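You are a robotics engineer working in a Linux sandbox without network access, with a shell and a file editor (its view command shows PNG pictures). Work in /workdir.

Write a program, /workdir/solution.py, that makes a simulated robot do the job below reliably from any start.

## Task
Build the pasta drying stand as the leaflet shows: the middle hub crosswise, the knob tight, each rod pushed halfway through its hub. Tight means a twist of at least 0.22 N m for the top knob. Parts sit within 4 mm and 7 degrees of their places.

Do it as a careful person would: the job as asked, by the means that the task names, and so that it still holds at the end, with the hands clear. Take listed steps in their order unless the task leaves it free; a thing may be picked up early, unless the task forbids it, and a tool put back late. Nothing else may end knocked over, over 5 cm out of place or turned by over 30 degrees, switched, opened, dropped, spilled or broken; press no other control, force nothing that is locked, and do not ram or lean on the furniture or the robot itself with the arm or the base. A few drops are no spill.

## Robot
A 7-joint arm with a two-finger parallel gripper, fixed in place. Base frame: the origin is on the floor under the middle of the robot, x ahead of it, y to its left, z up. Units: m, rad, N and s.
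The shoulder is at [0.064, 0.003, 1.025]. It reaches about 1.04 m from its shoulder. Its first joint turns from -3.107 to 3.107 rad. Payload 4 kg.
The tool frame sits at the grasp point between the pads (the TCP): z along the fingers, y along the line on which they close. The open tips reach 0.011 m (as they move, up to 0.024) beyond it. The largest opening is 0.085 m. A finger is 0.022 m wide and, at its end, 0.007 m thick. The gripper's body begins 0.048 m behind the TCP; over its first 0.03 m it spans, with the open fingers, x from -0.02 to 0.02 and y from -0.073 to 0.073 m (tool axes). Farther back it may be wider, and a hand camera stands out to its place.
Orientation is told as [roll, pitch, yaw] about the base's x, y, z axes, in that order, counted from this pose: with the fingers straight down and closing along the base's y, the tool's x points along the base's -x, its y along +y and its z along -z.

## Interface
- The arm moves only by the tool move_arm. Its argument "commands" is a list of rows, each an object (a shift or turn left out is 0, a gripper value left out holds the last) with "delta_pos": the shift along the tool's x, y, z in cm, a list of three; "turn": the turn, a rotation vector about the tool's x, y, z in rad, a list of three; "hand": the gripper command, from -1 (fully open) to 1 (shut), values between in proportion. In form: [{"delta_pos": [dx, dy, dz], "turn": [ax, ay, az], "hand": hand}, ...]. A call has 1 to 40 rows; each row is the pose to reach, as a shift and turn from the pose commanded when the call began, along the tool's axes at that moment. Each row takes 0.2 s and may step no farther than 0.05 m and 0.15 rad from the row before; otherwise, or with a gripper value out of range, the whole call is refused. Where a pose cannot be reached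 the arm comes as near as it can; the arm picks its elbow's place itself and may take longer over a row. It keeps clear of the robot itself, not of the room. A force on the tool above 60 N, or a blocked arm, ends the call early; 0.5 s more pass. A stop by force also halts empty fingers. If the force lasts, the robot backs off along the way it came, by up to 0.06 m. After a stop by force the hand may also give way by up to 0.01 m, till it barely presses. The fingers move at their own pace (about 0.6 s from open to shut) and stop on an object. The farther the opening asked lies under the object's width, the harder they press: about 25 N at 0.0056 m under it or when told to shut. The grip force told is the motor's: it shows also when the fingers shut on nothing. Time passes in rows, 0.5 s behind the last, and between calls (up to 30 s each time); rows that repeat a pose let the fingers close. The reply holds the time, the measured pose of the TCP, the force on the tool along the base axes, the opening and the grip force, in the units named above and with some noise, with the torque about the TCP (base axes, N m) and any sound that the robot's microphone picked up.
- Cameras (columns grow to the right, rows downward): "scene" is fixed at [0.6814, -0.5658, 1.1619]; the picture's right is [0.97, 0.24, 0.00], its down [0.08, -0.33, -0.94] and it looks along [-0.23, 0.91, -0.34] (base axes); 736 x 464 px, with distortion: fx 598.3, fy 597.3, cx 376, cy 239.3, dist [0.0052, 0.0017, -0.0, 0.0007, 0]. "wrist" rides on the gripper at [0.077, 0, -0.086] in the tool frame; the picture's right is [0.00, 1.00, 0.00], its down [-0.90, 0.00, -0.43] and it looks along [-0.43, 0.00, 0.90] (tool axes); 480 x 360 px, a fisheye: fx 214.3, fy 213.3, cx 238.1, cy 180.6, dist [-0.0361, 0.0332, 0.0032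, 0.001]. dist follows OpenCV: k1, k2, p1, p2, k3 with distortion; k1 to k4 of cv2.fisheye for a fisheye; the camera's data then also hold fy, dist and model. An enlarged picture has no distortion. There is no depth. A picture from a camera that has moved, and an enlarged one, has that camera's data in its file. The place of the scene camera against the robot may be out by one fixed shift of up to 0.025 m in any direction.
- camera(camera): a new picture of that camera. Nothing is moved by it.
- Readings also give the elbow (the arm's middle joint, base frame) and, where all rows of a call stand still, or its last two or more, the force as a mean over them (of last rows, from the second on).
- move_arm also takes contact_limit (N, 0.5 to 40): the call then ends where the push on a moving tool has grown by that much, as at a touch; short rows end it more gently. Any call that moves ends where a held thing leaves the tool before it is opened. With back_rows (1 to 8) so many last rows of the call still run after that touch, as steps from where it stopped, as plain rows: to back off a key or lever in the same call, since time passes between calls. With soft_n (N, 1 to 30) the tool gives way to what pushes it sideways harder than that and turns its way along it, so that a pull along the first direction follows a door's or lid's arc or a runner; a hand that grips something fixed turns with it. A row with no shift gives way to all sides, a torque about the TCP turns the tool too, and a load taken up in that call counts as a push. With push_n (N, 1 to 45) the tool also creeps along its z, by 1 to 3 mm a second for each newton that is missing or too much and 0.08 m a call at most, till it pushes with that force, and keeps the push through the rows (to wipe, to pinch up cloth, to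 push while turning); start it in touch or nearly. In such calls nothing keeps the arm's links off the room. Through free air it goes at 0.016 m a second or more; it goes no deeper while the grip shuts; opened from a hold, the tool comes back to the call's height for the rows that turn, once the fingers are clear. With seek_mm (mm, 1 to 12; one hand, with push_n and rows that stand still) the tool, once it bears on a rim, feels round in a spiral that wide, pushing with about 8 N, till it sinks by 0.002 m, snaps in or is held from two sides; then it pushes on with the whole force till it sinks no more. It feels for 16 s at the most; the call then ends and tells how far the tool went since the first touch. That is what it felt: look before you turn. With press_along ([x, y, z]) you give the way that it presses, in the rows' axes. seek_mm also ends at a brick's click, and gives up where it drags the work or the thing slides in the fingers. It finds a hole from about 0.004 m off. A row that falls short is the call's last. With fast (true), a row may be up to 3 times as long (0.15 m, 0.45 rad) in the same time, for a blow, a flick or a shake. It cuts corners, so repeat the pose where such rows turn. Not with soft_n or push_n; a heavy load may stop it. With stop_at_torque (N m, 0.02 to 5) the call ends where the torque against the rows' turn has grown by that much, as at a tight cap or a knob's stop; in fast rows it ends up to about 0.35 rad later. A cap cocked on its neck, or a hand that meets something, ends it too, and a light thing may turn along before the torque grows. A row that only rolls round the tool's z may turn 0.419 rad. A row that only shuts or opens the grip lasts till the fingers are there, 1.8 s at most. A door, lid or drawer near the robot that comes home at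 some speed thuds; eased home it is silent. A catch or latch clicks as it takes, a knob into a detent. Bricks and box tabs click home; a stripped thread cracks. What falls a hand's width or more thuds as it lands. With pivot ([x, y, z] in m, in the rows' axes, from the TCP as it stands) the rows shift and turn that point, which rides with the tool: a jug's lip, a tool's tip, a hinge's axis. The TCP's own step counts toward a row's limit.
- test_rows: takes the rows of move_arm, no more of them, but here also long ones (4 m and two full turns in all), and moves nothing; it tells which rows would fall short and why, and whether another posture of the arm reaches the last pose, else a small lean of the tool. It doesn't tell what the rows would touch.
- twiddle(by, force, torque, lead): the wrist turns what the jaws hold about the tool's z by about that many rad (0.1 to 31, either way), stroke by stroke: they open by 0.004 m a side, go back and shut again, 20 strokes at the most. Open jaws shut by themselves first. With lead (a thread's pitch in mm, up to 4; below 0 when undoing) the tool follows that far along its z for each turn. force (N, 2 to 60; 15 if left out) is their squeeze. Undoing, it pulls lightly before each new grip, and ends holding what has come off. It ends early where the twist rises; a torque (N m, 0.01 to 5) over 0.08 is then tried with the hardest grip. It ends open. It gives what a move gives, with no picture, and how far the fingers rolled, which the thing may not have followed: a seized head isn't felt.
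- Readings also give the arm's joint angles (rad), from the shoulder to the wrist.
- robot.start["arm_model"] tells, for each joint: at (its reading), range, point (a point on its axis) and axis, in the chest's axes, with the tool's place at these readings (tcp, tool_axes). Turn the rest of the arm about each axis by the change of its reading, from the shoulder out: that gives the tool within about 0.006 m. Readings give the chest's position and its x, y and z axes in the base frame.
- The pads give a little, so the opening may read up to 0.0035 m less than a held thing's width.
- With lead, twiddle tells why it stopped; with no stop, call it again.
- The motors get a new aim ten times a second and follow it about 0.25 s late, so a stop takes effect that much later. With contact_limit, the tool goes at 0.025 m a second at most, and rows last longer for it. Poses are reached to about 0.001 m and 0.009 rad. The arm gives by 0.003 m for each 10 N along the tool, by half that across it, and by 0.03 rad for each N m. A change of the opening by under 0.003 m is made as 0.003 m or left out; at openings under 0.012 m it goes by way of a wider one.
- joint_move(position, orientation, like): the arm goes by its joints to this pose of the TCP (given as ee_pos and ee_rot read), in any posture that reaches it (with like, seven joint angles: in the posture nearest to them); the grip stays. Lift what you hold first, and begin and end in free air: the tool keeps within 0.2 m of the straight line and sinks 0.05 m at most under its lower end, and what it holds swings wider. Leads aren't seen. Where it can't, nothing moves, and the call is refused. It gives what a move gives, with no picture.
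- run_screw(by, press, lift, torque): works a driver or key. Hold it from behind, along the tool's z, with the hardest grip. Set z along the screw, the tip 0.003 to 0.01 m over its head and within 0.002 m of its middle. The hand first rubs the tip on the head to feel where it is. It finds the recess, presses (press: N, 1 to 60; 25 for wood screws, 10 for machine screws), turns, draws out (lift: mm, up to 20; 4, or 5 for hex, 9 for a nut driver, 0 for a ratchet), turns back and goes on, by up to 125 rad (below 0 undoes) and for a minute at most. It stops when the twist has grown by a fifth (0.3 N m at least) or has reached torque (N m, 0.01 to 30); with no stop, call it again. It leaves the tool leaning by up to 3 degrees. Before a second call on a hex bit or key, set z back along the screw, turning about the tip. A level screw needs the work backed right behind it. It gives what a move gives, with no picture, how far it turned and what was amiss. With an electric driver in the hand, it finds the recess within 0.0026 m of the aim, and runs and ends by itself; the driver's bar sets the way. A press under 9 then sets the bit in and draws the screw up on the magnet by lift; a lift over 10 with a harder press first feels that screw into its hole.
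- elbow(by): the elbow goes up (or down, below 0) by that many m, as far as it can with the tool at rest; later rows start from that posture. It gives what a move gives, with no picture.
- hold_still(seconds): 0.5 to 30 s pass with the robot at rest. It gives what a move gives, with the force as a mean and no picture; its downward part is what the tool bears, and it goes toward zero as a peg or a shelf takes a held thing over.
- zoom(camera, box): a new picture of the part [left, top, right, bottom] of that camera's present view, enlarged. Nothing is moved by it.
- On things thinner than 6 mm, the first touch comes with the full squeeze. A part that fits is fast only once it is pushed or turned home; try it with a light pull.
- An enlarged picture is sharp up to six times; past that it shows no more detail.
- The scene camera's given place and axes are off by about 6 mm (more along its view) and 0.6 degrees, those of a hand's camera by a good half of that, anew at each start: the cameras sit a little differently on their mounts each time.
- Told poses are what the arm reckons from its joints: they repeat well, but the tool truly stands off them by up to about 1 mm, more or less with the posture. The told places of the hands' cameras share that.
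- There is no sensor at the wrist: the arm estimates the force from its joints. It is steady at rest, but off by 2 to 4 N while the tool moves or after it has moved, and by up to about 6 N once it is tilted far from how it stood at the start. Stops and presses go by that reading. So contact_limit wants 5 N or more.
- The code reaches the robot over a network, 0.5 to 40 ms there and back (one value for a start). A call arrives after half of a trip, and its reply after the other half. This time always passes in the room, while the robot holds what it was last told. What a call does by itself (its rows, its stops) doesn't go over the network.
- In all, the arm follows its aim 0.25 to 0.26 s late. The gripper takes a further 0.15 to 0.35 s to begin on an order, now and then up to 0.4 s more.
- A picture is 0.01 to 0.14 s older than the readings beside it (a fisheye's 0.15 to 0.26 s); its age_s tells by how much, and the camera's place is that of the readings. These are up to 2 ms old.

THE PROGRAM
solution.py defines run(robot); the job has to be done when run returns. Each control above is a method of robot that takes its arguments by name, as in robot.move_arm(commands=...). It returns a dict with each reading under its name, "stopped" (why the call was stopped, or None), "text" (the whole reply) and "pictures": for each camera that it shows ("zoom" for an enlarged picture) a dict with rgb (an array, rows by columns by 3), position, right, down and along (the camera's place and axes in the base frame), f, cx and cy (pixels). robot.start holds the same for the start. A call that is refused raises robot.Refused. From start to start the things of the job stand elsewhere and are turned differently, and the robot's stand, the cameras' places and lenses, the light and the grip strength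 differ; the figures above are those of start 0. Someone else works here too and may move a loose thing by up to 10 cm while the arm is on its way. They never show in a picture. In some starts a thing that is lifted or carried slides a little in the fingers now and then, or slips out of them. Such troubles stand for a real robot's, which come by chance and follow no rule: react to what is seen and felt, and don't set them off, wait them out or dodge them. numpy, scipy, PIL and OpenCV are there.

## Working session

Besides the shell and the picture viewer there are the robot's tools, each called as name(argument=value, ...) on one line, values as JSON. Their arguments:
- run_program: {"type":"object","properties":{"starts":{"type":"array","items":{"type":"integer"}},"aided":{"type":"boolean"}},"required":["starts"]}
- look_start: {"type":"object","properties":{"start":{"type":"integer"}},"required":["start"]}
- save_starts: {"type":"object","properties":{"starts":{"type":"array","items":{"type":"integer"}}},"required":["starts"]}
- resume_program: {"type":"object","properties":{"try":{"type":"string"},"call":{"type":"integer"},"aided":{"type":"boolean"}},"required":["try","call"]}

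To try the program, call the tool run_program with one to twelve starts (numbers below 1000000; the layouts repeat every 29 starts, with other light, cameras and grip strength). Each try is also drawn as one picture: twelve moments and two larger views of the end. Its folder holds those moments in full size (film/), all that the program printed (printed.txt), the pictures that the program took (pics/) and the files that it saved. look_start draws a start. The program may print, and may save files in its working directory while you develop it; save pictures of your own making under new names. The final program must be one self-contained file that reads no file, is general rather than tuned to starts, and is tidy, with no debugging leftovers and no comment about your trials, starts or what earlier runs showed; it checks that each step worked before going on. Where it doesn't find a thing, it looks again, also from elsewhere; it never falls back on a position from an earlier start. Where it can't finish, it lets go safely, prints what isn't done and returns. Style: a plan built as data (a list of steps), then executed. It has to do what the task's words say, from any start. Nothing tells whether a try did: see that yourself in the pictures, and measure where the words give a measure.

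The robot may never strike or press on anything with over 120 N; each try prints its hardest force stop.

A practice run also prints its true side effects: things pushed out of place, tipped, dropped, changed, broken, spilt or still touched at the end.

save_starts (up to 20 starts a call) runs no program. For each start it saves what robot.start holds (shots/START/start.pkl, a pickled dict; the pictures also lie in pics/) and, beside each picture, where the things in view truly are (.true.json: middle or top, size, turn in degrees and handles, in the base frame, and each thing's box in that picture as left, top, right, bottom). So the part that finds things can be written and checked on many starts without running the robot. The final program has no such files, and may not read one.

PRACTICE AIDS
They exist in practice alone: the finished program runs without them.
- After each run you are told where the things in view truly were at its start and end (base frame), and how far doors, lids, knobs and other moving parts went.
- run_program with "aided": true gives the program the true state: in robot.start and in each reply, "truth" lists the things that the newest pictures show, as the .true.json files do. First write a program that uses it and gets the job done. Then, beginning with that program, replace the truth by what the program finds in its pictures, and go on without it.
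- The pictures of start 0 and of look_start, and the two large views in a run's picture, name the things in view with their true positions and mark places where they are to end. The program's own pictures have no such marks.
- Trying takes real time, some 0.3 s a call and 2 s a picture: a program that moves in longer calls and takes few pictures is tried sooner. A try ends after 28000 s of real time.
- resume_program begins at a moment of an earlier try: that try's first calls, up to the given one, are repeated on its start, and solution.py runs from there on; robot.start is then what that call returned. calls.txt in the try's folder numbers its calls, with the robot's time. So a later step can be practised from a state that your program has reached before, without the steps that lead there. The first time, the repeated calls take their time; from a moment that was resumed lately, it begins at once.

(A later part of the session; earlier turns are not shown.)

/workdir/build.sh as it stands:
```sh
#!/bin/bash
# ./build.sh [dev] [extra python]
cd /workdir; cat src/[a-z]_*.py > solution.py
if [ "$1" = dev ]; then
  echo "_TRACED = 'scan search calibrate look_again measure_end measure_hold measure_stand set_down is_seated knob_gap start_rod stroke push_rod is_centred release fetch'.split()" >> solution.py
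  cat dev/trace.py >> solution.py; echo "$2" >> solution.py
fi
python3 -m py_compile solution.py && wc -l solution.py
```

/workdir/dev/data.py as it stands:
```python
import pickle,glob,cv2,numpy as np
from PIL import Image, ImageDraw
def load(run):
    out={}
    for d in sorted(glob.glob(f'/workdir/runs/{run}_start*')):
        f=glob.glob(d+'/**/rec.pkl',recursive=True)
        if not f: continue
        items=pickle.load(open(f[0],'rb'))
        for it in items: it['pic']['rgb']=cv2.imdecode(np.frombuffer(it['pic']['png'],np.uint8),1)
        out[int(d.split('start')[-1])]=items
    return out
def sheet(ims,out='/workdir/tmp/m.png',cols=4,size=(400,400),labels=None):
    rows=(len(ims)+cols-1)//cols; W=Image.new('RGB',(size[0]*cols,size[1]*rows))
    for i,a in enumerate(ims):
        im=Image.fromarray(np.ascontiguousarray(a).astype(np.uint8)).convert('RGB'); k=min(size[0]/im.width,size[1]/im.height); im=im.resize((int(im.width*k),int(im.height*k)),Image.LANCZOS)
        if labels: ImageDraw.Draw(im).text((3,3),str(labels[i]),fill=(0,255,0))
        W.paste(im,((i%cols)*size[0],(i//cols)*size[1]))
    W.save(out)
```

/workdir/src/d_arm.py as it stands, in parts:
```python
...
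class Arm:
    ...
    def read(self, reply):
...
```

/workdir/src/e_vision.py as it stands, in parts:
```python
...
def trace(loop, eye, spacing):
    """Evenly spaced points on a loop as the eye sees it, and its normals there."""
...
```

```bash
cd /workdir; cat src/j_job.py; cat dev/trace.py; cat dev/lib.py
```

```text
# ---------------------------------------------------------------- the job

STACK = ["collar", "hub", "collar", "hub", "collar", "hub", "knob"]
KNOB_LEVEL = len(STACK) - 1
KNOB_TORQUE, KNOB_LEAD = 0.35, 1.25
DROOP = 0.03
ROLLS = (0, 0.35, -0.35)
STROKE_MANNER = dict(leans=(0.44, 0.6, 0.28), depths=(0.008,), rolls=ROLLS,
                     offsets=(-0.11, -0.12, -0.09, -0.07, -0.05, -0.03, -0.01))
ASIDE = [(0, 0), (0, 0), (1, 0), (-1, 0), (0, 1), (0, -1)]
TRIES = 8


def seat_height(level):
    heights = [SIZE[kind][2] for kind in STACK[:level + 1]]
    return SOCKET_TOP + sum(heights) - heights[-1] / 2


def rod_frame(position, ahead):
    return frame(position, heading_of(ahead) * Z) @ frame(turn=QUARTER * Y)


class Job(Hand):
    """The steps of the plan, each with its check. Every step can be begun anew after a Trouble."""

    is_tight = False

    # ---- getting ready

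    def survey(self):
        room = self.room
        if not room.tops:
            self.find_stand()
        self.search(COUNT)
        room.rack = [rod.place.copy() for rod in room.loose if rod.kind == "rod"
                     and rod.position[2] - room.foot.position[2] > RACK_HEIGHT - 0.006]
        room.fixtures[1:] = [Thing("rails", place) for place in room.rack]
        if room.rack:
            self.face_foot(min(room.rack, key=lambda place: norm(place[:3, 3] - room.foot.position)))

    def face_foot(self, slot):
        """Picks the post's face for the lowest hub, so that its rods do not hang over the rack."""
        foot = self.room.foot
        yaw = heading_of(foot.place[:3, 0])
        wanted = heading_of(slot[:3, 2]) + QUARTER
        foot.place = frame(foot.position, (yaw + round((wanted - yaw) / QUARTER) * QUARTER) * Z)

    def is_surveyed(self):
        return self.room.missing(STACK[0]) < COUNT[STACK[0]]

    # ---- collars and hubs

    def seats(self, level, grasp):
        """The ways to bring a part onto the post: a pose to look from, the entry, and the end."""
        arm, room, kind = self.arm, self.room, STACK[level]
        half = SIZE[kind][2] / 2
        if kind == "knob":
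            yaws, end = np.arange(12) * np.pi / 6, STUD_TOP - 0.007 + half
        else:
            yaws = QUARTER * (np.arange(4) if kind == "collar" else np.array([0, 2]) + level // 2)
            end = max(seat_height(level) + 0.001, POST_TOP - 0.012 - half)
        for yaw in yaws:
            place = room.foot.place @ frame(end * Z, yaw * Z)
            if (place @ inverse(grasp.hold))[2, 2] > -0.5:
                return
            last = arm.pose_of(place @ inverse(grasp.hold))
            entry = shifted(last, (STUD_TOP + 0.005 + half - end) * Z)
            poses = [shifted(entry, 0.003 * Z - 0.045 * toward(entry[3])), entry, last]
            if abs(last[4]) < 0.3 and -0.2 < last[5] < 1:
                yield Way(room.strain(poses, grasp), place, poses)

    def put_on_post(self, level):
        """Leads a part over the top of the post; the hand still holds it then."""
        arm, room, kind = self.arm, self.room, STACK[level]
        ways = partial(self.seats, level)
        rim, depth = (STUD_TOP, 0.005) if kind == "knob" else (POST_TOP, 0.008)
        for aside in ASIDE:
            self.fetch(kind, ways)
            self.go(self.best_way(ways).poses[0])
            self.measure_stand(self.measure_hold(room.foot.position + POST_TOP * Z))
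            way = self.best_way(ways)
            if not way:
                continue
            self.go(way.poses[1])
            bottom = placed(room.hold, -SIZE[kind][2] / 2 * Z)
            mouth = placed(room.foot.place, [*np.multiply(aside, 0.0015), rim])
            if self.feel(mouth + 0.004 * Z - placed(arm.place, bottom)):
                arm.aim(bottom, mouth + 0.004 * Z)
                self.feel(-(0.004 + depth) * Z, step=0.002)
                if placed(arm.place, bottom)[2] < mouth[2] - depth + 0.002:
                    self.feel((way.poses[2][2] - arm.pose[2]) * Z, limit=8, step=0.005)
                    return
            arm.shift((way.poses[1][2] - arm.pose[2]) * Z)
        raise Trouble("the part does not go onto the post")

    def thread(self, level):
        room = self.room
        if len(room.stack) == level:
            self.put_on_post(level)
            part = self.release()
            part.place = frame(room.foot.position + seat_height(level) * Z,
                               heading_of(part.place[:3, 0]) * Z)
            room.stack.append(part)

    def is_seated(self, level):
        """Looks for the part on its seat; one that hangs higher counts as loose again."""
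        room = self.room
        part = room.stack[level]
        for _ in itertools.islice(self.sights(part.position, 0.2, 0.6, room.in_sight()), 3):
            found = part.moved()
            score = fit(found, [self.camera.close_up(part.position, 0.045)],
                        [0.001, 0.001, 0.003, 0.01, 0.01, 0.05], room.in_sight(part))
            if score > 0.6 and norm(found.position - part.position) < 0.003:
                return True
        room.stack.remove(part)
        guesses = [part.moved(height * Z) for height in np.arange(0.006, 0.3 - seat_height(level), 0.006)]
        view = self.camera.close_up([guesses[0].position, guesses[-1].position], 0.04)
        found, score = best_fit(guesses, view, [0.002, 0.002, 0.005, 0.1, 0.1, 0.2], room.in_sight())
        if score > 0.7:
            room.loose.append(found)
        return False

    # ---- the knob

    def knob_gap(self):
        """Measures how far the knob is still above its seat."""
        room = self.room
        knob, seat = room.stack[KNOB_LEVEL], room.foot.position + seat_height(KNOB_LEVEL) * Z
        guesses = [Thing("knob", frame(seat + gap * Z)) for gap in (0, 0.004, 0.008)]
        found, score = best_fit(guesses, self.camera.close_up(seat, 0.035),
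                                [0.0005, 0.0005, 0.003, 0.02, 0.02, 0], room.in_sight(knob))
        if score < 0.55:
            room.stack.remove(knob)
            raise Trouble("the knob is not on the post")
        knob.place = frame(np.r_[seat[:2], found.position[2]])
        return found.position[2] - seat[2]

    def surround_knob(self):
        """Sets the open fingers round the knob, as upright as the arm's reach lets it."""
        arm = self.arm
        point = self.room.stack[KNOB_LEVEL].position + 0.010 * Z
        poses = [np.r_[point, arm.azimuth(point), 0, lean] for lean in np.arange(0, 0.2, 0.01)]
        pose = next((pose for pose in poses if arm.ease(pose)[0] > -0.05), poses[-1])
        if norm(arm.pose[:3] - point) > 0.015:
            arm.open_to(SIZE["knob"][0] + SLACK)
            self.go(backed(pose, 0.035))
        arm.follow([pose], 0.01)
        arm.aim(0 * Z, point)

    def screw_knob(self):
        arm, room = self.arm, self.room
        if len(room.stack) == KNOB_LEVEL:
            self.put_on_post(KNOB_LEVEL)
            room.stack.append(self.release(away=0))
        self.is_tight = False
        for _ in range(8):
            self.surround_knob()
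            arm.read(self.robot.twiddle(by=31, force=15, torque=KNOB_TORQUE, lead=KNOB_LEAD))
            resists = "torque" in (arm.stopped or "")
            if self.knob_gap() < 0.002 and resists:
                self.is_tight = True
                break
        azimuth = arm.azimuth(arm.pose)
        arm.follow([np.r_[arm.pose[:3], azimuth, 0, 0.05], np.r_[arm.pose[:3] + 0.045 * Z, azimuth, 0, 0.25]])
        self.overlook(azimuth)

    def is_knob_tight(self):
        return self.is_tight and self.is_seated(KNOB_LEVEL)

    # ---- rods

    def hole(self, level, side):
        return placed(self.room.stack[level].place, side * HOLE_OFFSET * X)

    def entries(self, level, side, grasp):
        """The ways to bring a rod through a hole: a pose to look from, the entry, and the end."""
        arm, room = self.arm, self.room
        hole, hub = self.hole(level, side), room.stack[level]
        for sign, roll in itertools.product((1, -1), ROLLS):
            ahead = sign * hub.place[:3, 1]
            place = rod_frame(hole - SIZE["rod"][2] / 2 * ahead, ahead) @ frame(turn=roll * Z)
            pose = arm.pose_of(place @ inverse(grasp.hold))
            poses = [shifted(pose, depth * ahead + rise * Z)
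                     for depth, rise in ((-0.046, 0.075), (-0.036, 0), (0.018, 0))]
            gaps = room.clearance(poses, grasp.width, room.obstacles(grasp.part, hub), ("rod", grasp.hold))
            if gaps.min() > 0.002:
                yield Way(2 * abs(roll) + room.strain(poses, grasp), place, poses)

    def measure_hub(self, level):
        """The hub of a level as it is seen from here, or None."""
        hub = self.room.stack[level]
        found, score = best_fit([hub.moved()], self.camera.close_up(hub.corners, 0.01),
                                [0.003, 0.003, 0, 0, 0, 0.05], self.room.in_sight(hub))
        return found if score > 0.5 else None

    def push_rod(self, level, shift):
        """Pushes the held rod along; tells whether it slid, and the stand stayed where it was."""
        hub = self.room.stack[level]
        if not self.feel(shift, step=0.004):
            return False
        if self.camera.shows(hub.corners).sum() < 4:
            return True
        found = self.measure_hub(level)
        return bool(found) and norm(found.position - hub.position) < 0.003

    def leave_rod(self, level, side):
        """Lets a rod go in its hole, where it droops while its middle is outside the hub."""
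        rod, hole = self.release(), self.hole(level, side)
        along = (rod.position - hole) @ rod.axis
        droop = DROOP * np.sign(along) * (abs(along) > SIZE["hub"][1] / 2)
        rod.place = rod_frame(hole, rod.axis) @ frame(turn=droop * Y) @ frame(along * Z)
        self.room.rods[level, side] = rod

    def start_rod(self, level, side):
        """Leads a rod's tip through its hole, and lets it rest there."""
        arm, room = self.arm, self.room
        ways = partial(self.entries, level, side)
        for aside in ASIDE:
            self.fetch("rod", ways)
            self.go(self.best_way(ways).poses[0])
            self.measure_hold()
            hub = self.measure_hub(level)
            if not hub:
                raise Trouble("the hub is not where it was")
            room.stack[level].place = hub.place
            way = self.best_way(ways)
            if not way:
                continue
            self.go(way.poses[1])
            tip, ahead = placed(room.hold, SIZE["rod"][2] / 2 * Z), way.place[:3, 2]
            before = self.hole(level, side) - 0.024 * ahead
            arm.aim(tip, before + way.place[:3, :2] @ np.multiply(aside, 0.002))
            if self.push_rod(level, 0.014 * ahead) and self.push_rod(level, 0.028 * ahead):
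                return self.leave_rod(level, side)
            arm.follow([way.poses[1]], 0.01)
        raise Trouble("the rod does not go into its hole")

    def strokes(self, level, side, grasp):
        """The ways to level a rod and push it toward its middle; the longer ones cost less."""
        hole, place = self.hole(level, side), tool_frame(grasp.pose) @ grasp.hold
        ahead = self.room.stack[level].place[:3, 1]
        ahead = ahead * np.sign(ahead @ place[:3, 2])
        along = (place[:3, 3] - hole) @ ahead
        first = self.arm.pose_of(rod_frame(hole + along * ahead, ahead) @ inverse(grasp.hold))
        for share in (1, 0.8, 0.65, 0.5, 0.35):
            last = shifted(first, -share * along * ahead)
            strain = self.room.strain([first, (first + last) / 2, last, backed(last, HOVER)], grasp)
            yield Way((share < 1) + 3 * (1 - share) + strain, place, [first, last])

    def stroke(self, level, side):
        """Grips a rod anew and pushes it on, as far toward its middle as the hand can."""
        arm, room = self.arm, self.room
        ways = partial(self.strokes, level, side)
        if not self.grip(lambda: [rod for hole, rod in room.rods.items() if hole == (level, side)],
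                         STROKE_MANNER, ways):
            raise Trouble("the rod cannot be gripped")
        way = self.best_way(ways)
        if way:
            arm.follow([way.poses[0]])
            count = int(norm(way.poses[1] - way.poses[0]) / 0.045) + 1
            for pose in np.linspace(*way.poses, count + 1)[1:]:
                before = arm.pose
                if not self.push_rod(level, pose[:3] - arm.pose[:3]):
                    arm.follow([before], 0.005)
                    break
        self.leave_rod(level, side)

    def off_centre(self, level, side):
        rod = self.room.rods[level, side]
        return abs((rod.position - self.hole(level, side)) @ rod.axis)

    def fit_rod(self, level, side):
        if (level, side) not in self.room.rods:
            self.start_rod(level, side)
        for _ in range(4):
            if self.off_centre(level, side) > 0.002:
                self.stroke(level, side)

    def is_centred(self, level, side):
        """Looks at an end of the rod; a rod that is not to be seen counts as lost."""
        rod = self.room.rods[level, side]
        ends = sorted((rod.position + along * rod.axis for along in (-0.14, 0.14)),
                      key=lambda end: norm(end - self.arm.pose[:3]))
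        tours = [itertools.islice(self.sights(end, 0.2, 0.35, [rod]), 2) for end in ends]
        is_near = norm(ends[0] - self.arm.pose[:3]) < 0.1
        for _ in itertools.chain([None] * int(is_near), *tours):
            if self.measure_end(rod):
                return self.off_centre(level, side) <= 0.002
        self.room.forget(rod)
        return False

    # ---- the end

    def withdraw(self):
        if self.room.held:
            self.set_down()
        if self.room.tops:
            self.overlook(self.arm.azimuth(self.room.foot.position))
        self.arm.open_to(0.085)

    def is_clear(self):
        return self.room.clearance(self.arm.pose, self.arm.width, self.room.obstacles())[0] > 0.03

    def carry_out(self, step):
        """Does a step till its check passes; tells whether it did."""
        for _ in range(TRIES):
            try:
                step.action(self, *step.arguments)
                if step.check(self, *step.arguments):
                    return True
            except (Trouble, self.robot.Refused) as trouble:
                print(f"{step.what}: {trouble}")
        return False


Step = namedtuple("Step", "what action check arguments")
HOLES = [(f"{which} rod of the {name} hub", level, side)
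         for name, level in (("lowest", 1), ("middle", 3), ("top", 5))
         for which, side in (("first", 1), ("second", -1))]
PLAN = [
    Step("find the foot and the parts", Job.survey, Job.is_surveyed, ()),
    Step("put the first collar on the post", Job.thread, Job.is_seated, (0,)),
    Step("put the lowest hub on the post", Job.thread, Job.is_seated, (1,)),
    Step("put the second collar on the post", Job.thread, Job.is_seated, (2,)),
    Step("put the middle hub on the post, crosswise", Job.thread, Job.is_seated, (3,)),
    Step("put the third collar on the post", Job.thread, Job.is_seated, (4,)),
    Step("put the top hub on the post", Job.thread, Job.is_seated, (5,)),
    Step("screw the knob on, tight", Job.screw_knob, Job.is_knob_tight, ()),
    *[Step(f"push the {name} halfway through", Job.fit_rod, Job.is_centred, hole) for name, *hole in HOLES],
    *[Step(f"see that the {name} is still centred", Job.fit_rod, Job.is_centred, hole) for name, *hole in HOLES],
    Step("draw the hand clear", Job.withdraw, Job.is_clear, ()),
]


def run(robot):
    job = Job(robot)
    for number, step in enumerate(PLAN):
        if not job.carry_out(step):
            job.carry_out(PLAN[-1])
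            print("Not done: " + "; ".join(left.what for left in PLAN[number:-1] or PLAN[-1:]))
            return
    print("The stand is built.")


# ---- dev tracing
import pickle as _pickle, time as _time, traceback as _tb, sys as _sys
np.set_printoptions(precision=1, suppress=True, linewidth=200)
_L = open('log.txt', 'w'); _S = dict(t=0, n=0, depth=0, truth=None, job=None, views=[], t0=_time.time(), quiet=0)
_NAMES = {'marble foot': 'foot', 'collar': 'collar', 'hub': 'hub', 'top knob': 'knob', 'drying rod': 'rod'}
def _log(*a): print('%6.1f #%d %s' % (_S['t'], _S['n'], ' ' * _S['depth']), *a, file=_L, flush=True)
def _err(thing):
    T = [t for t in _S['truth'] or [] if _NAMES.get(t['name']) == thing.kind]
    if not T: return ''
    c = lambda t: np.array(t['centre']) - (0.138 * Z if thing.kind == 'foot' else 0)
    t = min(T, key=lambda t: norm(c(t) - thing.position))
    return 'err %s tilt %s' % ((thing.position - c(t)) * 1000, t['tilt'])
class _Robot:
    def __init__(s, r): s.r, s.start, s.Refused = r, r.start, r.Refused
    def __getattr__(s, name):
        def call(**kw):
            _S['n'] += 1; r = getattr(s.r, name)(**kw); _S['t'] = r.get('t', _S['t'])
            if r.get('truth'): _S['truth'] = r['truth']
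            if r.get('stopped') or r.get('heard') or name == 'twiddle':
                _log('!!', name, r.get('stopped'), r.get('heard'), r.get('ee_pos'), r.get('grip_width'), r.get('fingers rolled', ''), r.get('joint angles') if name == 'twiddle' else '')
            if name in ('camera', 'zoom'): _S['pic'] = list(r['pictures'].values())[0]
            return r
        return call
def _wrap(cls, name, show=lambda a: ''):
    f = getattr(cls, name)
    def g(self, *a, **k):
        _log(name, show(a)); _S['depth'] += 1
        try: return f(self, *a, **k)
        except Trouble as e:
            if not getattr(e, 'seen', 0): _log('TROUBLE', e); e.seen = 1
            raise
        finally: _S['depth'] -= 1
    setattr(cls, name, g)
_P = lambda p: '%s %s' % (np.round(p[:3] * 1000).astype(int), np.round(np.degrees(p[3:])).astype(int))
_wrap(Scout, 'go', lambda a: _P(a[0]))
_wrap(Job, 'carry_out', lambda a: '===== %s (real %d)' % (a[0].what, _time.time() - _S['t0']))
_wrap(Hand, 'close_on', lambda a: '%s %s w %.3f cost %.2f' % (a[0].part.kind, _P(a[0].pose), a[0].width, a[0].cost))
for _n in _TRACED: _wrap(next(c for c in (Scout, Hand, Job) if _n in c.__dict__), _n)
def _keep(f):
    def g(self, *a):
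        v = f(self, *a); p = dict(_S['pic']); p['png'] = cv2.imencode('.jpg', p.pop('rgb'), [1, 96])[1].tobytes(); v.number = len(_S['views'])
        _S['views'].append(dict(pic=p, place=v.tool.copy(), mount=v.mount.copy(), width=v.width, truth=_S['truth'], n=_S['n'], fits=[]))
        return v
    return g
Camera.wide, Camera.close_up = _keep(Camera.wide), _keep(Camera.close_up)
def _note(what, thing, first, view, score, others):
    _log('%s v%d %s %.2f' % (what, view.number, thing.kind, score), thing.position * 1000, 'moved', (thing.position - first[:3, 3]) * 1000,
         np.degrees(turn_of(thing.place @ inverse(first))), _err(thing))
    _S['views'][view.number]['fits'].append(dict(kind=thing.kind, place=thing.place.copy(), first=first, score=score, mount=view.mount.copy(), others=[(o.kind, o.place.copy()) for o in others]))
_fit, _best_fit, _identify = fit, best_fit, identify
def fit(thing, views, spread, others=(), *a, **k):
    first = thing.place.copy(); score = _fit(thing, views, spread, others, *a, **k)
    if not _S['quiet']: _note('fit', thing, first, views[0], score, others)
    return score
def best_fit(guesses, view, spread, others=(), **k):
    first = guesses[len(guesses) // 2].place.copy() if guesses else None
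    _S['quiet'] += 1; thing, score = _best_fit(guesses, view, spread, others, **k); _S['quiet'] -= 1
    if thing and not _S['quiet']: _note('best/%d' % len(guesses), thing, first, view, score, others)
    return thing, score
def identify(view, kinds, position, heights, others):
    _S['quiet'] += 1; thing, score = _identify(view, kinds, position, heights, others); _S['quiet'] -= 1
    if thing: _note('identify', thing, frame(position), view, score, others)
    return thing, score
_run = run
def run(robot):
    try: _run(_Robot(robot))
    except Exception: _log(_tb.format_exc()); print(_tb.format_exc()[-600:])
    finally: _pickle.dump(_S['views'], open('views.pkl', 'wb')); _log('real', _time.time() - _S['t0'])
import sys,glob; sys.path.insert(0,'/workdir/dev')
from data import *
import time
exec(''.join(open(f).read() for f in sorted(glob.glob('/workdir/src/[a-z]_*.py'))))
np.set_printoptions(precision=2,suppress=True,linewidth=200)
MOUNT0=frame((0.077,0,-0.086),Rotation.from_matrix(np.array([[0,1,0],[-.9028,0,-.43],[-.43,0,.9028]]).T).as_matrix())
def mkview(it,mount=MOUNT0,told='tcp'):
    p=it['pic']
    tool=it['place'] if told=='tcp' else frame(p['position'],Rotation.from_matrix(np.c_[p['right'],p['down'],p['along']]).as_matrix())@inverse(MOUNT0)
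    return View(p,tool,mount,it['width'])
def draw(view,things,others=(),k=1):
    im=cv2.resize(np.clip(view.rgb,0,255).astype(np.uint8),None,fx=k,fy=k,interpolation=cv2.INTER_CUBIC)
    for t in things:
        o=Outline(t,view,others)
        if len(o.points)==0: continue
        o.match(2)
        for p,w,d in zip(o.pixels,o.weights,o.offsets):
            cv2.circle(im,tuple(np.round(((p+.5)*k-.5)*16).astype(int).tolist()),16,(0,255,0) if w>.5 and abs(d)<1.2 else (0,0,255),-1,cv2.LINE_AA,4)
    return im
NAMES={'marble foot':'foot','collar':'collar','hub':'hub','top knob':'knob','drying rod':'rod'}
def true_things(truth,kind=None):
    out=[]
    for t in truth:
        k=NAMES.get(t['name'])
        if k is None or (kind and k!=kind): continue
        c=np.array(t['centre'],float); R=Rotation.from_euler('ZX',[t['yaw'],t['tilt']],degrees=True).as_matrix()
        if k=='foot': c[2]-=0.138
        out.append(Thing(k,frame(c,R)))
    return out
```

```bash
cd /workdir; wc -l runs/013_start63/log.txt; cut -c1-210 runs/013_start63/log.txt | sed -n 1,90p; grep -n "" runs/013_start63/calls.txt | sed -n 70,100p | cut -c1-200
```

```text
106 runs/013_start63/log.txt
   0.0 #0  carry_out ===== find the foot and the parts (real 0)
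  10.4 #4   best/1 v0 foot 0.86 [361.3 424.1 743.6] moved [ 0.7 -0.2 -3.2] [0. 0. 0.] err [-2.7  0.1 -8.4] tilt 0
  10.4 #5   best/6 v1 foot 0.81 [361.1 422.3 744.3] moved [-0.2 -1.8  0.7] [  0.    0.  -47.7] err [-2.9 -1.7 -7.7] tilt 0
  10.4 #5   best/3 v0 leaflet 0.97 [539.5 444.7 738.2] moved [11.2 -6.6  0.4] [0.  0.  4.9] 
  10.4 #5   calibrate 
  10.4 #5    go [ 312  354 1062] [54  0 20]
  15.1 #8    go [ 407  352 1062] [123   0  20]
  19.1 #11    go [ 326  374 1088] [54  0  0]
  23.6 #14    go [ 279  443 1062] [-14   0  20]
  28.0 #17    go [ 322  367 1052] [54  0 34]
  32.5 #20    fit v2 foot 0.92 [364.3 423.  751.7] moved [3.2 0.7 7.4] [ 0.  0. -0.] err [ 0.3 -1.  -0.3] tilt 0
  32.5 #20    best/6 v2 foot 0.93 [364.5 423.3 751.5] moved [ 0.2  0.3 -0.2] [  0.   0. -45.] err [ 0.5 -0.7 -0.5] tilt 0
  32.5 #20    fit v2 foot 0.92 [364.3 423.  751.8] moved [-0.2 -0.3  0.3] [0.  0.  0.1] err [ 0.3 -1.  -0.2] tilt 0
  32.5 #20    fit v2 foot 0.92 [364.3 423.  751.8] moved [ 0. -0.  0.] [0. 0. 0.] err [ 0.3 -1.  -0.2] tilt 0
  32.5 #20   best/3 v0 leaflet 0.96 [542.5 446.  745.7] moved [11.  -6.1  0.4] [-0.  0.  5.] 
  32.5 #20   best/3 v0 board 0.87 [374.  373.7 751.8] moved [-10.8   9.    0. ] [0.  0.  0.6] 
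  32.5 #20   search 
  32.5 #20    go [ 354  347 1053] [54  0 25]
  38.1 #21    scan 
  39.2 #24     identify v8 knob 0.88 [214.8 342.5 768.5] moved [-2.2 -0.5 -5.3] [0.  0.  3.4] err [-0.2 -0.5 -0.5] tilt 0
  39.2 #25     identify v9 hub 0.90 [219.4 701.4 765.3] moved [ 5.4  1.4 -8.5] [  0.    0.  167.2] err [ 0.4 -0.6 -0.7] tilt 0
  39.2 #26     identify v10 hub 0.95 [160.8 563.5 765.1] moved [-23.2  22.4  -8.7] [  0.    0.  134.1] err [-0.2 -0.5 -0.9] tilt 0
  39.2 #27     identify v11 hub 0.94 [ 97.1 499.4 765.1] moved [-26.9  18.3  -8.7] [  0.    0.  140.2] err [ 0.1 -0.6 -0.9] tilt 0
  39.2 #28     identify v12 collar 0.93 [237.6 519.2 769.8] moved [-6.4  2.2 -4. ] [ 0.   0.  50.3] err [ 0.6 -0.8 -0.2] tilt 0
  39.2 #29     identify v13 collar 0.97 [325.7 233.6 769.7] moved [-2.3 -7.5 -4.1] [0.  0.  8.5] err [ 0.7 -1.4 -0.3] tilt 0
  39.2 #30     identify v14 collar 0.52 [465.6 164.2 752.7] moved [ -6.4 -16.9 -21.1] [89.6  9.8  9.8] err [140.6 -70.8 -17.3] tilt 0
  39.2 #31     identify v15 collar 0.30 [228.6 274.8 752.8] moved [-27.4  -2.3 -21. ] [84.9 35.3 35.3] err [-96.4  39.8 -17.2] tilt 0
  39.2 #32     identify v16 collar 0.92 [ 34.3 558.1 769.6] moved [-2.7 -4.  -4.2] [ 0.   0.  73.5] err [ 0.3 -0.9 -0.4] tilt 0
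  39.2 #33     fit v17 rod 0.85 [570.3 213.1 771.1] moved [-0.1 -0.3  0.2] [-0.   0.   0.1] err [18.3 18.1  0.1] tilt 90
  39.2 #34     fit v18 rod 0.87 [595.  185.6 771.1] moved [0.6 0.2 0.3] [-0.   0.   0.1] err [17.  16.6  0.1] tilt 90
  39.2 #35     fit v19 rod 0.89 [532.8 228.  771.1] moved [0.5 0.6 0.3] [-0.   0.   0.1] err [7.8 6.  0.1] tilt 90
  39.2 #36     fit v20 rod 0.85 [621.2 159.1 770.8] moved [-1.2 -0.4 -0. ] [-0.   0.   0.1] err [17.2 16.1 -0.2] tilt 90
  39.2 #37     fit v21 rod 0.77 [308.1 221.  771.2] moved [-0.3 -0.5  0.4] [0. 0. 0.] err [-190.9  -27.     0.2] tilt 90
  39.2 #38     fit v22 rod 0.90 [510.3 257.7 771.2] moved [1.9 0.3 0.4] [ 0.  -0.   0.1] err [11.3  9.7  0.2] tilt 90
  39.2 #39     fit v23 rod 0.91 [ 96.4 433.2 771.1] moved [-0.  -0.3  0.3] [ 0.  0. -0.] err [-402.6  185.2    0.1] tilt 90
  39.2 #40     fit v24 rod 0.81 [201.3 328.  771.1] moved [ 0.9 -1.5  0.3] [-0.  -0.  -0.1] err [-297.7   80.     0.1] tilt 90
  39.2 #41     fit v25 rod 0.44 [421.2 111.5 771. ] moved [-1.2 -0.   0.2] [-0.  -0.  -0.1] err [-103.8 -110.5    0. ] tilt 90
  39.2 #42     fit v26 rod 0.15 [572.7 296.5 770.7] moved [-1.7 -1.  -0.2] [-0.  -0.   0.2] err [73.7 48.5 -0.3] tilt 90
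  39.2 #42    go [ 164  545 1053] [ 9  0 25]
  51.7 #43    scan 
  52.8 #46     fit v28 rod 0.61 [322.5 210.  771.5] moved [ 0.8 -3.1  0.6] [-0.  -0.   0.1] err [-176.5  -38.     0.5] tilt 90
  52.8 #47     fit v29 rod 0.49 [436.2  98.6 771.7] moved [ 0.5 -4.4  0.9] [-0.  -0.  -0.2] err [-115.8  -96.4    0.7] tilt 90
  52.8 #48     fit v30 rod 0.73 [215.8 314.9 771.2] moved [-1.9 -0.1  0.4] [0.  0.  0.1] err [-283.2   66.9    0.2] tilt 90
  52.8 #49     fit v31 rod 0.10 [145.4  82.9 770.9] moved [-0.3 -0.1  0.1] [-0.  0.  0.] err [-353.6 -165.1   -0.1] tilt 90
  52.8 #50     fit v32 rod 0.06 [-24.5  72.8 770.9] moved [-0.2 -0.2  0.1] [ 0. -0. -0.] err [-523.5 -175.2   -0.1] tilt 90
  52.8 #51     fit v33 rod 0.43 [563.7 118.2 770.3] moved [ 0.   1.2 -0.6] [-0.  0.  0.] err [-40.3 -24.8  -0.7] tilt 90
  52.8 #52     fit v34 rod 0.34 [576.2  76.7 771. ] moved [ 0.5 -0.3  0.2] [ 0.  0. -0.] err [-53.8 -40.3  -0. ] tilt 90
  52.8 #53     fit v35 rod 0.09 [235.9 585.3 770.8] moved [ 0.3  0.3 -0. ] [ 0.   0.  -0.9] err [-263.1  337.3   -0.2] tilt 90
  52.8 #53    go [ 378   51 1053] [ 9  0 25]
  58.9 #54    scan 
  59.9 #57     fit v37 rod 0.97 [629.3 117.5 771.5] moved [0.5 1.8 0.6] [ 0.  -0.   0.2] err [-0.7  0.5  0.5] tilt 90
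  59.9 #57  carry_out ===== put the first collar on the post (real 66)
  59.9 #57   fetch 
  59.9 #57    search 
  63.3 #58    go [329 211 833] [98  0 20]
  66.8 #59    look_again 
  67.9 #61     fit v38 collar 0.97 [325.2 233.9 769.9] moved [-0.5  0.3  0.2] [0.  0.  0.2] err [ 0.2 -1.1 -0.1] tilt 0
  67.9 #61    go [329 211 833] [99  0 20]
  69.0 #62    close_on collar [326 230 781] [99  0 20] w 0.026 cost 0.20
  74.9 #65   go [ 362  374 1066] [87  0 20]
  77.2 #66   measure_hold 
  78.3 #68    best/1 v39 collar 0.77 [ 362.4  378.1 1053.6] moved [ 0.3 -0.3  0.3] [0.  0.1 0. ] err [ 0.4 -0.9 -0.4] tilt 0
  78.3 #68    best/27 v39 collar 0.81 [ 362.5  378.8 1055.6] moved [0.4 0.4 2.3] [13.3 -0.6  0. ] err [ 0.5 -0.2  1.6] tilt 0
  78.3 #68   measure_stand 
  78.3 #68    fit v39 foot 0.93 [364.1 422.8 751.8] moved [-0.1 -0.2  0. ] [0.  0.  0.1] err [ 0.1 -1.2 -0.2] tilt 0
  78.3 #68   go [ 364  419 1060] [88  0 21]
  87.9 #74   release 
  89.1 #75    !! move_arm None thud [0.366, 0.4181, 1.0134] 0.04  
  90.4 #76   go [357 275 887] [87  0 25]
  93.4 #79   fit v40 collar 0.78 [363.5 423.  839.4] moved [-0.7  0.2 -0.4] [ 0.1 -0.2 -0. ] err [-0.5 -1.  -0.6] tilt 0
  93.4 #79  carry_out ===== put the lowest hub on the post (real 91)
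  93.4 #79   fetch 
  93.4 #79    search 
  94.9 #80    go [178 546 832] [134   0  20]
  96.8 #81     TROUBLE the hand did not get where it should
  96.8 #81   fetch 
  96.8 #81    search 
  96.8 #81    go [178 546 832] [134   0  20]
  97.8 #82     TROUBLE the hand did not get where it should
  97.8 #82   fetch 
  97.8 #82    search 
  97.8 #82    go [178 546 832] [134   0  20]
  98.8 #83     TROUBLE the hand did not get where it should
  98.8 #83   fetch 
  98.8 #83    search 
  98.8 #83    go [178 546 832] [134   0  20]
  99.8 #84     TROUBLE the hand did not get where it should
  99.8 #84   fetch 
  99.8 #84    search 
  99.8 #84    go [178 546 832] [134   0  20]
70:70 82.4 s move_arm
71:71 83.3 s move_arm
72:72 84.2 s move_arm
73:73 86.4 s move_arm
74:74 87.9 s move_arm
75:75 89.1 s move_arm
76:76 90.4 s move_arm
77:77 92.4 s move_arm
78:78 93.4 s hold_still
79:79 93.5 s zoom
80:80 94.9 s move_arm
81:81 96.8 s move_arm
82:82 97.8 s move_arm
83:83 98.8 s move_arm
84:84 99.8 s move_arm
85:85 100.8 s move_arm
86:86 101.8 s move_arm
87:87 102.8 s move_arm
88:88 103.8 s move_arm
89:89 106.1 s move_arm
90:90 111.0 s joint_move
91:91 112.1 s move_arm
```

```bash
cd /workdir; cat dev/data.py; ls runs/013_start63 runs/013_start60; cat dev/fake.py | head -80; cat dev/dbg.py
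```

```text
import pickle,glob,cv2,numpy as np
from PIL import Image, ImageDraw
def load(run):
    out={}
    for d in sorted(glob.glob(f'/workdir/runs/{run}_start*')):
        f=glob.glob(d+'/**/rec.pkl',recursive=True)
        if not f: continue
        items=pickle.load(open(f[0],'rb'))
        for it in items: it['pic']['rgb']=cv2.imdecode(np.frombuffer(it['pic']['png'],np.uint8),1)
        out[int(d.split('start')[-1])]=items
    return out
def sheet(ims,out='/workdir/tmp/m.png',cols=4,size=(400,400),labels=None):
    rows=(len(ims)+cols-1)//cols; W=Image.new('RGB',(size[0]*cols,size[1]*rows))
    for i,a in enumerate(ims):
        im=Image.fromarray(np.ascontiguousarray(a).astype(np.uint8)).convert('RGB'); k=min(size[0]/im.width,size[1]/im.height); im=im.resize((int(im.width*k),int(im.height*k)),Image.LANCZOS)
        if labels: ImageDraw.Draw(im).text((3,3),str(labels[i]),fill=(0,255,0))
        W.paste(im,((i%cols)*size[0],(i//cols)*size[1]))
    W.save(out)
runs/013_start60:
calls.txt
film
film.png
log.txt
pics
printed.txt
solution.py
views.pkl

runs/013_start63:
calls.txt
film
film.png
log.txt
pics
printed.txt
solution.py
views.pkl
# kinematic dry run of the planner on the true layouts
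import sys, json, pickle, time
exec(open('/workdir/dev/lib.py').read())
class Fake:
    class Refused(Exception): pass
    def __init__(s, n):
        s.start = pickle.load(open(f'/workdir/shots/{n}/start.pkl','rb')); s.arm = Arm(s); s.place = s.arm.place; s.width = 0.085; s.rows = 0; s.job = None; s.minease = 9
    def reply(s, stopped=None):
        j = s.arm.posture(s.place[None])[0][0]
        return {'ee_pos': s.place[:3,3], 'ee_rot': Rotation.from_matrix(s.place[:3,:3] @ READING_ZERO).as_euler('xyz'), 'grip_width': s.width, 'joint angles': j, 'stopped': stopped}
    def move_arm(s, commands, **k):
        base = s.place; prev = np.eye(4)
        for c in commands:
            st = frame(np.array(c.get('delta_pos', [0,0,0]))/100, c.get('turn', [0,0,0])); d = inverse(prev) @ st; prev = st
            assert norm(d[:3,3]) <= 0.05 and norm(turn_of(d)) <= 0.15, d
            s.place = base @ st; s.rows += 1
            if 'hand' in c: s.width = (1 - c['hand']) * 0.0425 or s.job.next_width
        return s.reply()
    def hold_still(s, seconds): return s.reply()
    def joint_move(s, position, orientation, like): s.place = frame(position, Rotation.from_euler('xyz', orientation).as_matrix() @ READING_ZERO); return s.reply()
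    def twiddle(s, **k): return s.reply('torque')
class Dry(Job):
    def find_stand(s):
        r = s.room; T = s.T; s.overlook(0.8)
        r.foot = true_things(T, 'foot')[0]; yaw = heading_of(r.foot.place[:3,0]); yaw += round((s.arm.azimuth(r.foot.position) - yaw) / QUARTER) * QUARTER
        r.foot.place = frame(r.foot.position, yaw*Z)
        rods = true_things(T, 'rod'); u = toward(-np.pi/4); c = np.mean([x.position for x in rods], 0)
        b = c - 0.27*u; b[2] = 0.752; r.board = Thing('board', frame(b, -np.pi/4*Z)); r.tops = [r.board, Thing('table', r.board.place)]
        v = toward(np.pi/4); l = b + 0.165*v + LEAF*u; l[2] = 0.7455
        r.leaflet = Thing('leaflet', frame(l, -np.pi/4*Z) @ frame(turn=-0.523*X))
        r.loose = [t for t in true_things(T) if t.kind in ('collar','hub','knob')] + [Thing('rod', rod_frame(x.position, v)) for x in rods]
    def search(s, kinds): pass
    def look_again(s, part): return True
    def close_on(s, g):
        s.next_width = g.width; s.out.append('%s[%d,%d,w%d,d%d%s]' % (g.part.kind[0], np.degrees(g.pose[3]), np.degrees(g.pose[5]), g.width*1000, round(norm(g.hold[:3,3])*1000), '')); Job.close_on(s, g)
    def measure_hold(s, *a): pass
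    def measure_stand(s, v): pass
    def measure_hub(s, level): return s.room.stack[level].moved()
    def measure_end(s, rod): return True
    def knob_gap(s): return 0
    def set_down(s, *a): s.out.append('SETDOWN'); Job.set_down(s, *a)
    def is_seated(s, level):
        next(s.sights(s.room.stack[level].position, 0.2, 0.6, s.room.in_sight())); return True
    def release(s, **k):
        s.out.append('>(%d,%d,%d)' % tuple(np.degrees(s.arm.pose[3:]))); return Job.release(s, **k)
LEAF = 0.0
PLAN = [p._replace(check=getattr(Dry, p.check.__name__)) for p in PLAN]
if __name__ == '__main__':
  for n in map(int, sys.argv[1:]):
    f = Fake(n); j = f.job = Dry(f); j.out = []; j.T = json.load(open(f'/workdir/shots/{n}/pics/000_scene.true.json'))['things']; t = time.time()
    ok = all(j.carry_out(step) or print('FAILED', step.what) for step in PLAN)
    print(n, ok, f.rows, '%.0fs' % (time.time() - t), ' '.join(j.out).replace(' >', '>') if len(sys.argv) < 5 or not ok else (len(j.out), j.out.count('SETDOWN'), [o for o in j.out if o[0]=='r' and ',25,' not in o and ',26,' not in o or o[0]=='>' and ',0,' not in o]), flush=True)
import sys; sys.argv=['x']
exec(open('/workdir/dev/fake.py').read())
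def mk(n,upto):
    f = Fake(n); j = f.job = Dry(f); j.out = []; j.T = json.load(open(f'/workdir/shots/{n}/pics/000_scene.true.json'))['things']
    for st in PLAN[:upto]: j.carry_out(st)
    return j
def table(j,part,heads,leans,depths,w,offs=(0,)):
    r=j.room
    for h in heads:
      for l in leans:
        out=[]
        for d in depths:
          for o in offs:
            pose=j.arm.unwound(backed(np.r_[part.position+o*toward(h),h,0,l],d)); ap=along_path([backed(pose,HOVER),pose],.012)
            out.append('e%.2f f%.1f r%.1f'%(j.arm.ease(ap).min(),1000*r.clearance(pose,w,r.tops)[0],1000*r.clearance(ap,w+.009,r.obstacles(part)).min()))
        print(int(np.degrees(h)),l,' | '.join(out))
```

```bash
cd /workdir; cat > solution.py <<'EOF'
import numpy as np
def run(robot):
    s = robot.start
    print(s['text'][:1500])
    r = robot.test_rows(commands=[{"delta_pos":[1,0,0]},{"delta_pos":[0,1,0]},{"delta_pos":[0,0,1]}])
    print(r['text'][:800])
EOF
sed -n 90,106p runs/013_start63/log.txt | cut -c1-200
```

```text
  99.8 #84    go [178 546 832] [134   0  20]
 100.8 #85     TROUBLE the hand did not get where it should
 100.8 #85   fetch 
 100.8 #85    search 
 100.8 #85    go [178 546 832] [134   0  20]
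 101.8 #86     TROUBLE the hand did not get where it should
 101.8 #86   fetch 
 101.8 #86    search 
 101.8 #86    go [178 546 832] [134   0  20]
 102.8 #87     TROUBLE the hand did not get where it should
 102.8 #87   fetch 
 102.8 #87    search 
 102.8 #87    go [178 546 832] [134   0  20]
 103.8 #88     TROUBLE the hand did not get where it should
 103.8 #88  carry_out ===== draw the hand clear (real 98)
 103.8 #88   go [ 270  292 1150] [54  0 25]
 112.1 #91  real 102.40757012367249
```

resume_program(try="013_start63", call=82)

```text
start 63: the program ran to its end; ended at 98 s after 1 calls; force stops 0; side effects: none; picture: runs/014_start63/film.png
truly, at the start (base frame, m): marble foot middle [0.364, 0.424, 0.89], turned 178.0 degrees; collar middle [0.034, 0.559, 0.77], turned 164.0 degrees; hub middle [0.097, 0.5, 0.766], turned -40.0 degrees; collar middle [0.325, 0.235, 0.77], turned -171.0 degrees; hub middle [0.161, 0.564, 0.766], turned -46.0 degrees; collar middle [0.237, 0.52, 0.77], turned -130.0 degrees; hub middle [0.219, 0.702, 0.766], turned 167.0 degrees; drying rod middle [0.499, 0.248, 0.771], turned -45.0 degrees; drying rod middle [0.525, 0.222, 0.771], turned -45.0 degrees; drying rod middle [0.552, 0.195, 0.771], turned -45.0 degrees; drying rod middle [0.578, 0.169, 0.771], turned -45.0 degrees; drying rod middle [0.604, 0.143, 0.771], turned -45.0 degrees; drying rod middle [0.63, 0.117, 0.771], turned -45.0 degrees; top knob middle [0.215, 0.343, 0.769], turned 93.0 degrees; pasta board middle [0.373, 0.373, 0.756], turned -45.0 degrees
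truly, at the end (base frame, m): marble foot middle [0.364, 0.424, 0.89], turned 178.0 degrees; collar middle [0.034, 0.559, 0.77], turned 164.0 degrees; hub middle [0.097, 0.5, 0.766], turned -40.0 degrees; collar middle [0.364, 0.424, 0.84], turned 177.0 degrees; hub middle [0.161, 0.564, 0.766], turned -46.0 degrees; collar middle [0.237, 0.52, 0.77], turned -130.0 degrees; hub middle [0.219, 0.702, 0.766], turned 167.0 degrees; drying rod middle [0.499, 0.248, 0.771], turned -45.0 degrees; drying rod middle [0.525, 0.222, 0.771], turned -45.0 degrees; drying rod middle [0.552, 0.195, 0.771], turned -45.0 degrees; drying rod middle [0.578, 0.169, 0.771], turned -45.0 degrees; drying rod middle [0.604, 0.143, 0.771], turned -45.0 degrees; drying rod middle [0.63, 0.117, 0.771], turned -45.0 degrees; top knob middle [0.215, 0.343, 0.769], turned 93.0 degrees; pasta board middle [0.373, 0.373, 0.756], turned -45.0 degrees; pasta stand leaflet middle [0.611, 0.512, 0.873], turned -45.0 degrees
t: 97.8
ee_pos: [0.2635, 0.366, 0.8656]
ee_rot: [-0.004, 0.442, -1.625]
contact_force: [0.7, 0.5, -0.6]
wrist_torque: [0.1, 0.16, 0.09]
grip_width: 0.058
finger_force: 0.1
joint angles: [3.06, -0.97, 1.628, 2.285, 1.445, 0.801, -0.756]
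elbow: [0.4039, -0.0159, 1.2679]
out of reach, approached as far as the arm can: row 1 (row 1: joint 1 at its end (1 is at the shoulder); short by 0.025 m and 0.105 rad)
joints allow a turn about the tool's z of: [2.269, -3.84]
chest position: [-0.0001, 0.0001, 1.0246]
chest axes: [[1.0, 0.0, 0.0], [0.0, 1.0, 0.0], [0.0, 0.0, 1.0]]
would fall short: row 1, 3 (row 1: joint 1 at its end (1 is at the shoulder); short by 0.009 m and 0.0 rad; another posture of the arm reaches the last pose)
```

```bash
cd /workdir; head -8 runs/013_start63/calls.txt; head -8 runs/013_start60/calls.txt; cat > solution.py <<'EOF'
def run(robot):
    print(robot.start['text'][:1500])
EOF
grep -rn "joint_move" exp/*.py dev/*.py | head; grep -n twiddle runs/013_start60/log.txt | cut -c1-260
```

```text
1 1.3 s move_arm
2 9.4 s joint_move
3 10.4 s hold_still
4 10.5 s camera
5 11.0 s zoom
6 14.1 s move_arm
7 15.1 s hold_still
8 15.1 s zoom
1 1.5 s move_arm
2 9.3 s joint_move
3 10.3 s hold_still
4 10.3 s camera
5 10.9 s zoom
6 14.2 s move_arm
7 15.2 s hold_still
8 15.2 s zoom
exp/kin.py:24:    r=a.r.joint_move(position=list(map(float,p)),orientation=Rot.from_matrix(R@R0).as_euler('xyz').tolist(),like=q.tolist()); a.read(r); a.cp,a.cR=np.array(p,float),R
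dev/fake.py:20:    def joint_move(s, position, orientation, like): s.place = frame(position, Rotation.from_euler('xyz', orientation).as_matrix() @ READING_ZERO); return s.reply()
168: 357.9 #212   !! twiddle None None [0.4665, 0.3265, 1.0463] 0.0547 15.359 [0.873, 0.525, 0.346, 1.171, -0.159, 1.471, -2.672]
171: 434.1 #220   !! twiddle None None [0.467, 0.3263, 1.0434] 0.0544 15.533 [0.904, 0.532, 0.421, 1.182, -0.213, 1.468, -2.808]
174: 484.1 #224   !! twiddle the twist at the wrist rose to the torque asked for None [0.4661, 0.3256, 1.0422] 0.0544 7.226 [0.581, 0.534, -0.171, 1.161, 0.093, 1.463, -0.283]
```

resume_program(try="013_start63", call=2)

```text
start 63: the program ran to its end; ended at 9 s after 0 calls; force stops 0; side effects: none; picture: runs/015_start63/film.png
truly, at the start (base frame, m): marble foot middle [0.364, 0.424, 0.89], turned 178.0 degrees; collar middle [0.034, 0.559, 0.77], turned 164.0 degrees; hub middle [0.097, 0.5, 0.766], turned -40.0 degrees; collar middle [0.325, 0.235, 0.77], turned -171.0 degrees; hub middle [0.161, 0.564, 0.766], turned -46.0 degrees; collar middle [0.237, 0.52, 0.77], turned -130.0 degrees; hub middle [0.219, 0.702, 0.766], turned 167.0 degrees; drying rod middle [0.499, 0.248, 0.771], turned -45.0 degrees; drying rod middle [0.525, 0.222, 0.771], turned -45.0 degrees; drying rod middle [0.552, 0.195, 0.771], turned -45.0 degrees; drying rod middle [0.578, 0.169, 0.771], turned -45.0 degrees; drying rod middle [0.604, 0.143, 0.771], turned -45.0 degrees; drying rod middle [0.63, 0.117, 0.771], turned -45.0 degrees; top knob middle [0.215, 0.343, 0.769], turned 93.0 degrees; pasta board middle [0.373, 0.373, 0.756], turned -45.0 degrees
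truly, at the end (base frame, m): marble foot middle [0.364, 0.424, 0.89], turned 178.0 degrees; collar middle [0.034, 0.559, 0.77], turned 164.0 degrees; hub middle [0.097, 0.5, 0.766], turned -40.0 degrees; collar middle [0.325, 0.235, 0.77], turned -171.0 degrees; hub middle [0.161, 0.564, 0.766], turned -46.0 degrees; collar middle [0.237, 0.52, 0.77], turned -130.0 degrees; hub middle [0.219, 0.702, 0.766], turned 167.0 degrees; drying rod middle [0.499, 0.248, 0.771], turned -45.0 degrees; drying rod middle [0.525, 0.222, 0.771], turned -45.0 degrees; drying rod middle [0.552, 0.195, 0.771], turned -45.0 degrees; drying rod middle [0.578, 0.169, 0.771], turned -45.0 degrees; drying rod middle [0.604, 0.143, 0.771], turned -45.0 degrees; drying rod middle [0.63, 0.117, 0.771], turned -45.0 degrees; top knob middle [0.215, 0.343, 0.769], turned 93.0 degrees; pasta board middle [0.373, 0.373, 0.756], turned -45.0 degrees
t: 9.4
ee_pos: [0.2637, 0.2976, 1.1496]
ee_rot: [0.005, 0.442, -2.164]
contact_force: [0.8, 0.4, 0.5]
wrist_torque: [0.05, 0.12, 0.1]
grip_width: 0.0851
finger_force: 0.1
joint angles: [0.911, -0.206, -0.044, 1.799, -0.014, 1.107, 0.023]
elbow: [0.0119, -0.0709, 1.4369]
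chest position: [-0.0001, 0.0001, 1.0246]
chest axes: [[1.0, 0.0, 0.0], [0.0, 1.0, 0.0], [0.0, 0.0, 1.0]]
```

```bash
cd /workdir; python3 - <<'EOF'
import re
s=open('dev/trace.py').read()
s=s.replace("""            if name in ('camera', 'zoom'):""","""            if name in ('move_arm', 'joint_move', 'elbow', 'twiddle'):
                print(_S['n'], name, len(kw.get('commands', ())), r.get('ee_pos'), r.get('joint angles'), r.get('contact_force'), r.get('grip_width'), [l for l in r['text'].split('\\n') if 'out of reach' in l], file=_Q, flush=True)
            if name in ('camera', 'zoom'):""")
s=s.replace("_L = open('log.txt', 'w');","_L = open('log.txt', 'w'); _Q = open('q.txt', 'w');")
open('dev/trace.py','w').write(s)
EOF
./build.sh dev "PLAN[3:-1] = []; TRIES = 2"
```

```text
1701 solution.py
```

run_program(starts=[63], aided=true)

```text
start 63: the program ran to its end; ended at 109 s after 94 calls; force stops 0; side effects: none; picture: runs/016_start63/film.png
truly, at the start (base frame, m): marble foot middle [0.364, 0.424, 0.89], turned 178.0 degrees; collar middle [0.034, 0.559, 0.77], turned 164.0 degrees; hub middle [0.097, 0.5, 0.766], turned -40.0 degrees; collar middle [0.325, 0.235, 0.77], turned -171.0 degrees; hub middle [0.161, 0.564, 0.766], turned -46.0 degrees; collar middle [0.237, 0.52, 0.77], turned -130.0 degrees; hub middle [0.219, 0.702, 0.766], turned 167.0 degrees; drying rod middle [0.499, 0.248, 0.771], turned -45.0 degrees; drying rod middle [0.525, 0.222, 0.771], turned -45.0 degrees; drying rod middle [0.552, 0.195, 0.771], turned -45.0 degrees; drying rod middle [0.578, 0.169, 0.771], turned -45.0 degrees; drying rod middle [0.604, 0.143, 0.771], turned -45.0 degrees; drying rod middle [0.63, 0.117, 0.771], turned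 -45.0 degrees; top knob middle [0.215, 0.343, 0.769], turned 93.0 degrees; pasta board middle [0.373, 0.373, 0.756], turned -45.0 degrees
truly, at the end (base frame, m): marble foot middle [0.364, 0.424, 0.89], turned 178.0 degrees; collar middle [0.034, 0.559, 0.77], turned 164.0 degrees; hub middle [0.097, 0.5, 0.766], turned -40.0 degrees; collar middle [0.364, 0.424, 0.84], turned 176.0 degrees; hub middle [0.161, 0.564, 0.766], turned -46.0 degrees; collar middle [0.237, 0.52, 0.77], turned -130.0 degrees; hub middle [0.219, 0.702, 0.766], turned 167.0 degrees; drying rod middle [0.499, 0.248, 0.771], turned -45.0 degrees; drying rod middle [0.525, 0.222, 0.771], turned -45.0 degrees; drying rod middle [0.552, 0.195, 0.771], turned -45.0 degrees; drying rod middle [0.578, 0.169, 0.771], turned -45.0 degrees; drying rod middle [0.604, 0.143, 0.771], turned -45.0 degrees; drying rod middle [0.63, 0.117, 0.771], turned -45.0 degrees; top knob middle [0.215, 0.343, 0.769], turned 93.0 degrees; pasta board middle [0.373, 0.373, 0.756], turned -45.0 degrees
put the first collar on the post: the hand did not get where it should
put the lowest hub on the post: the hand did not get where it should
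put the lowest hub on the post: the hand did not get where it should
Not done: put the lowest hub on the post
```

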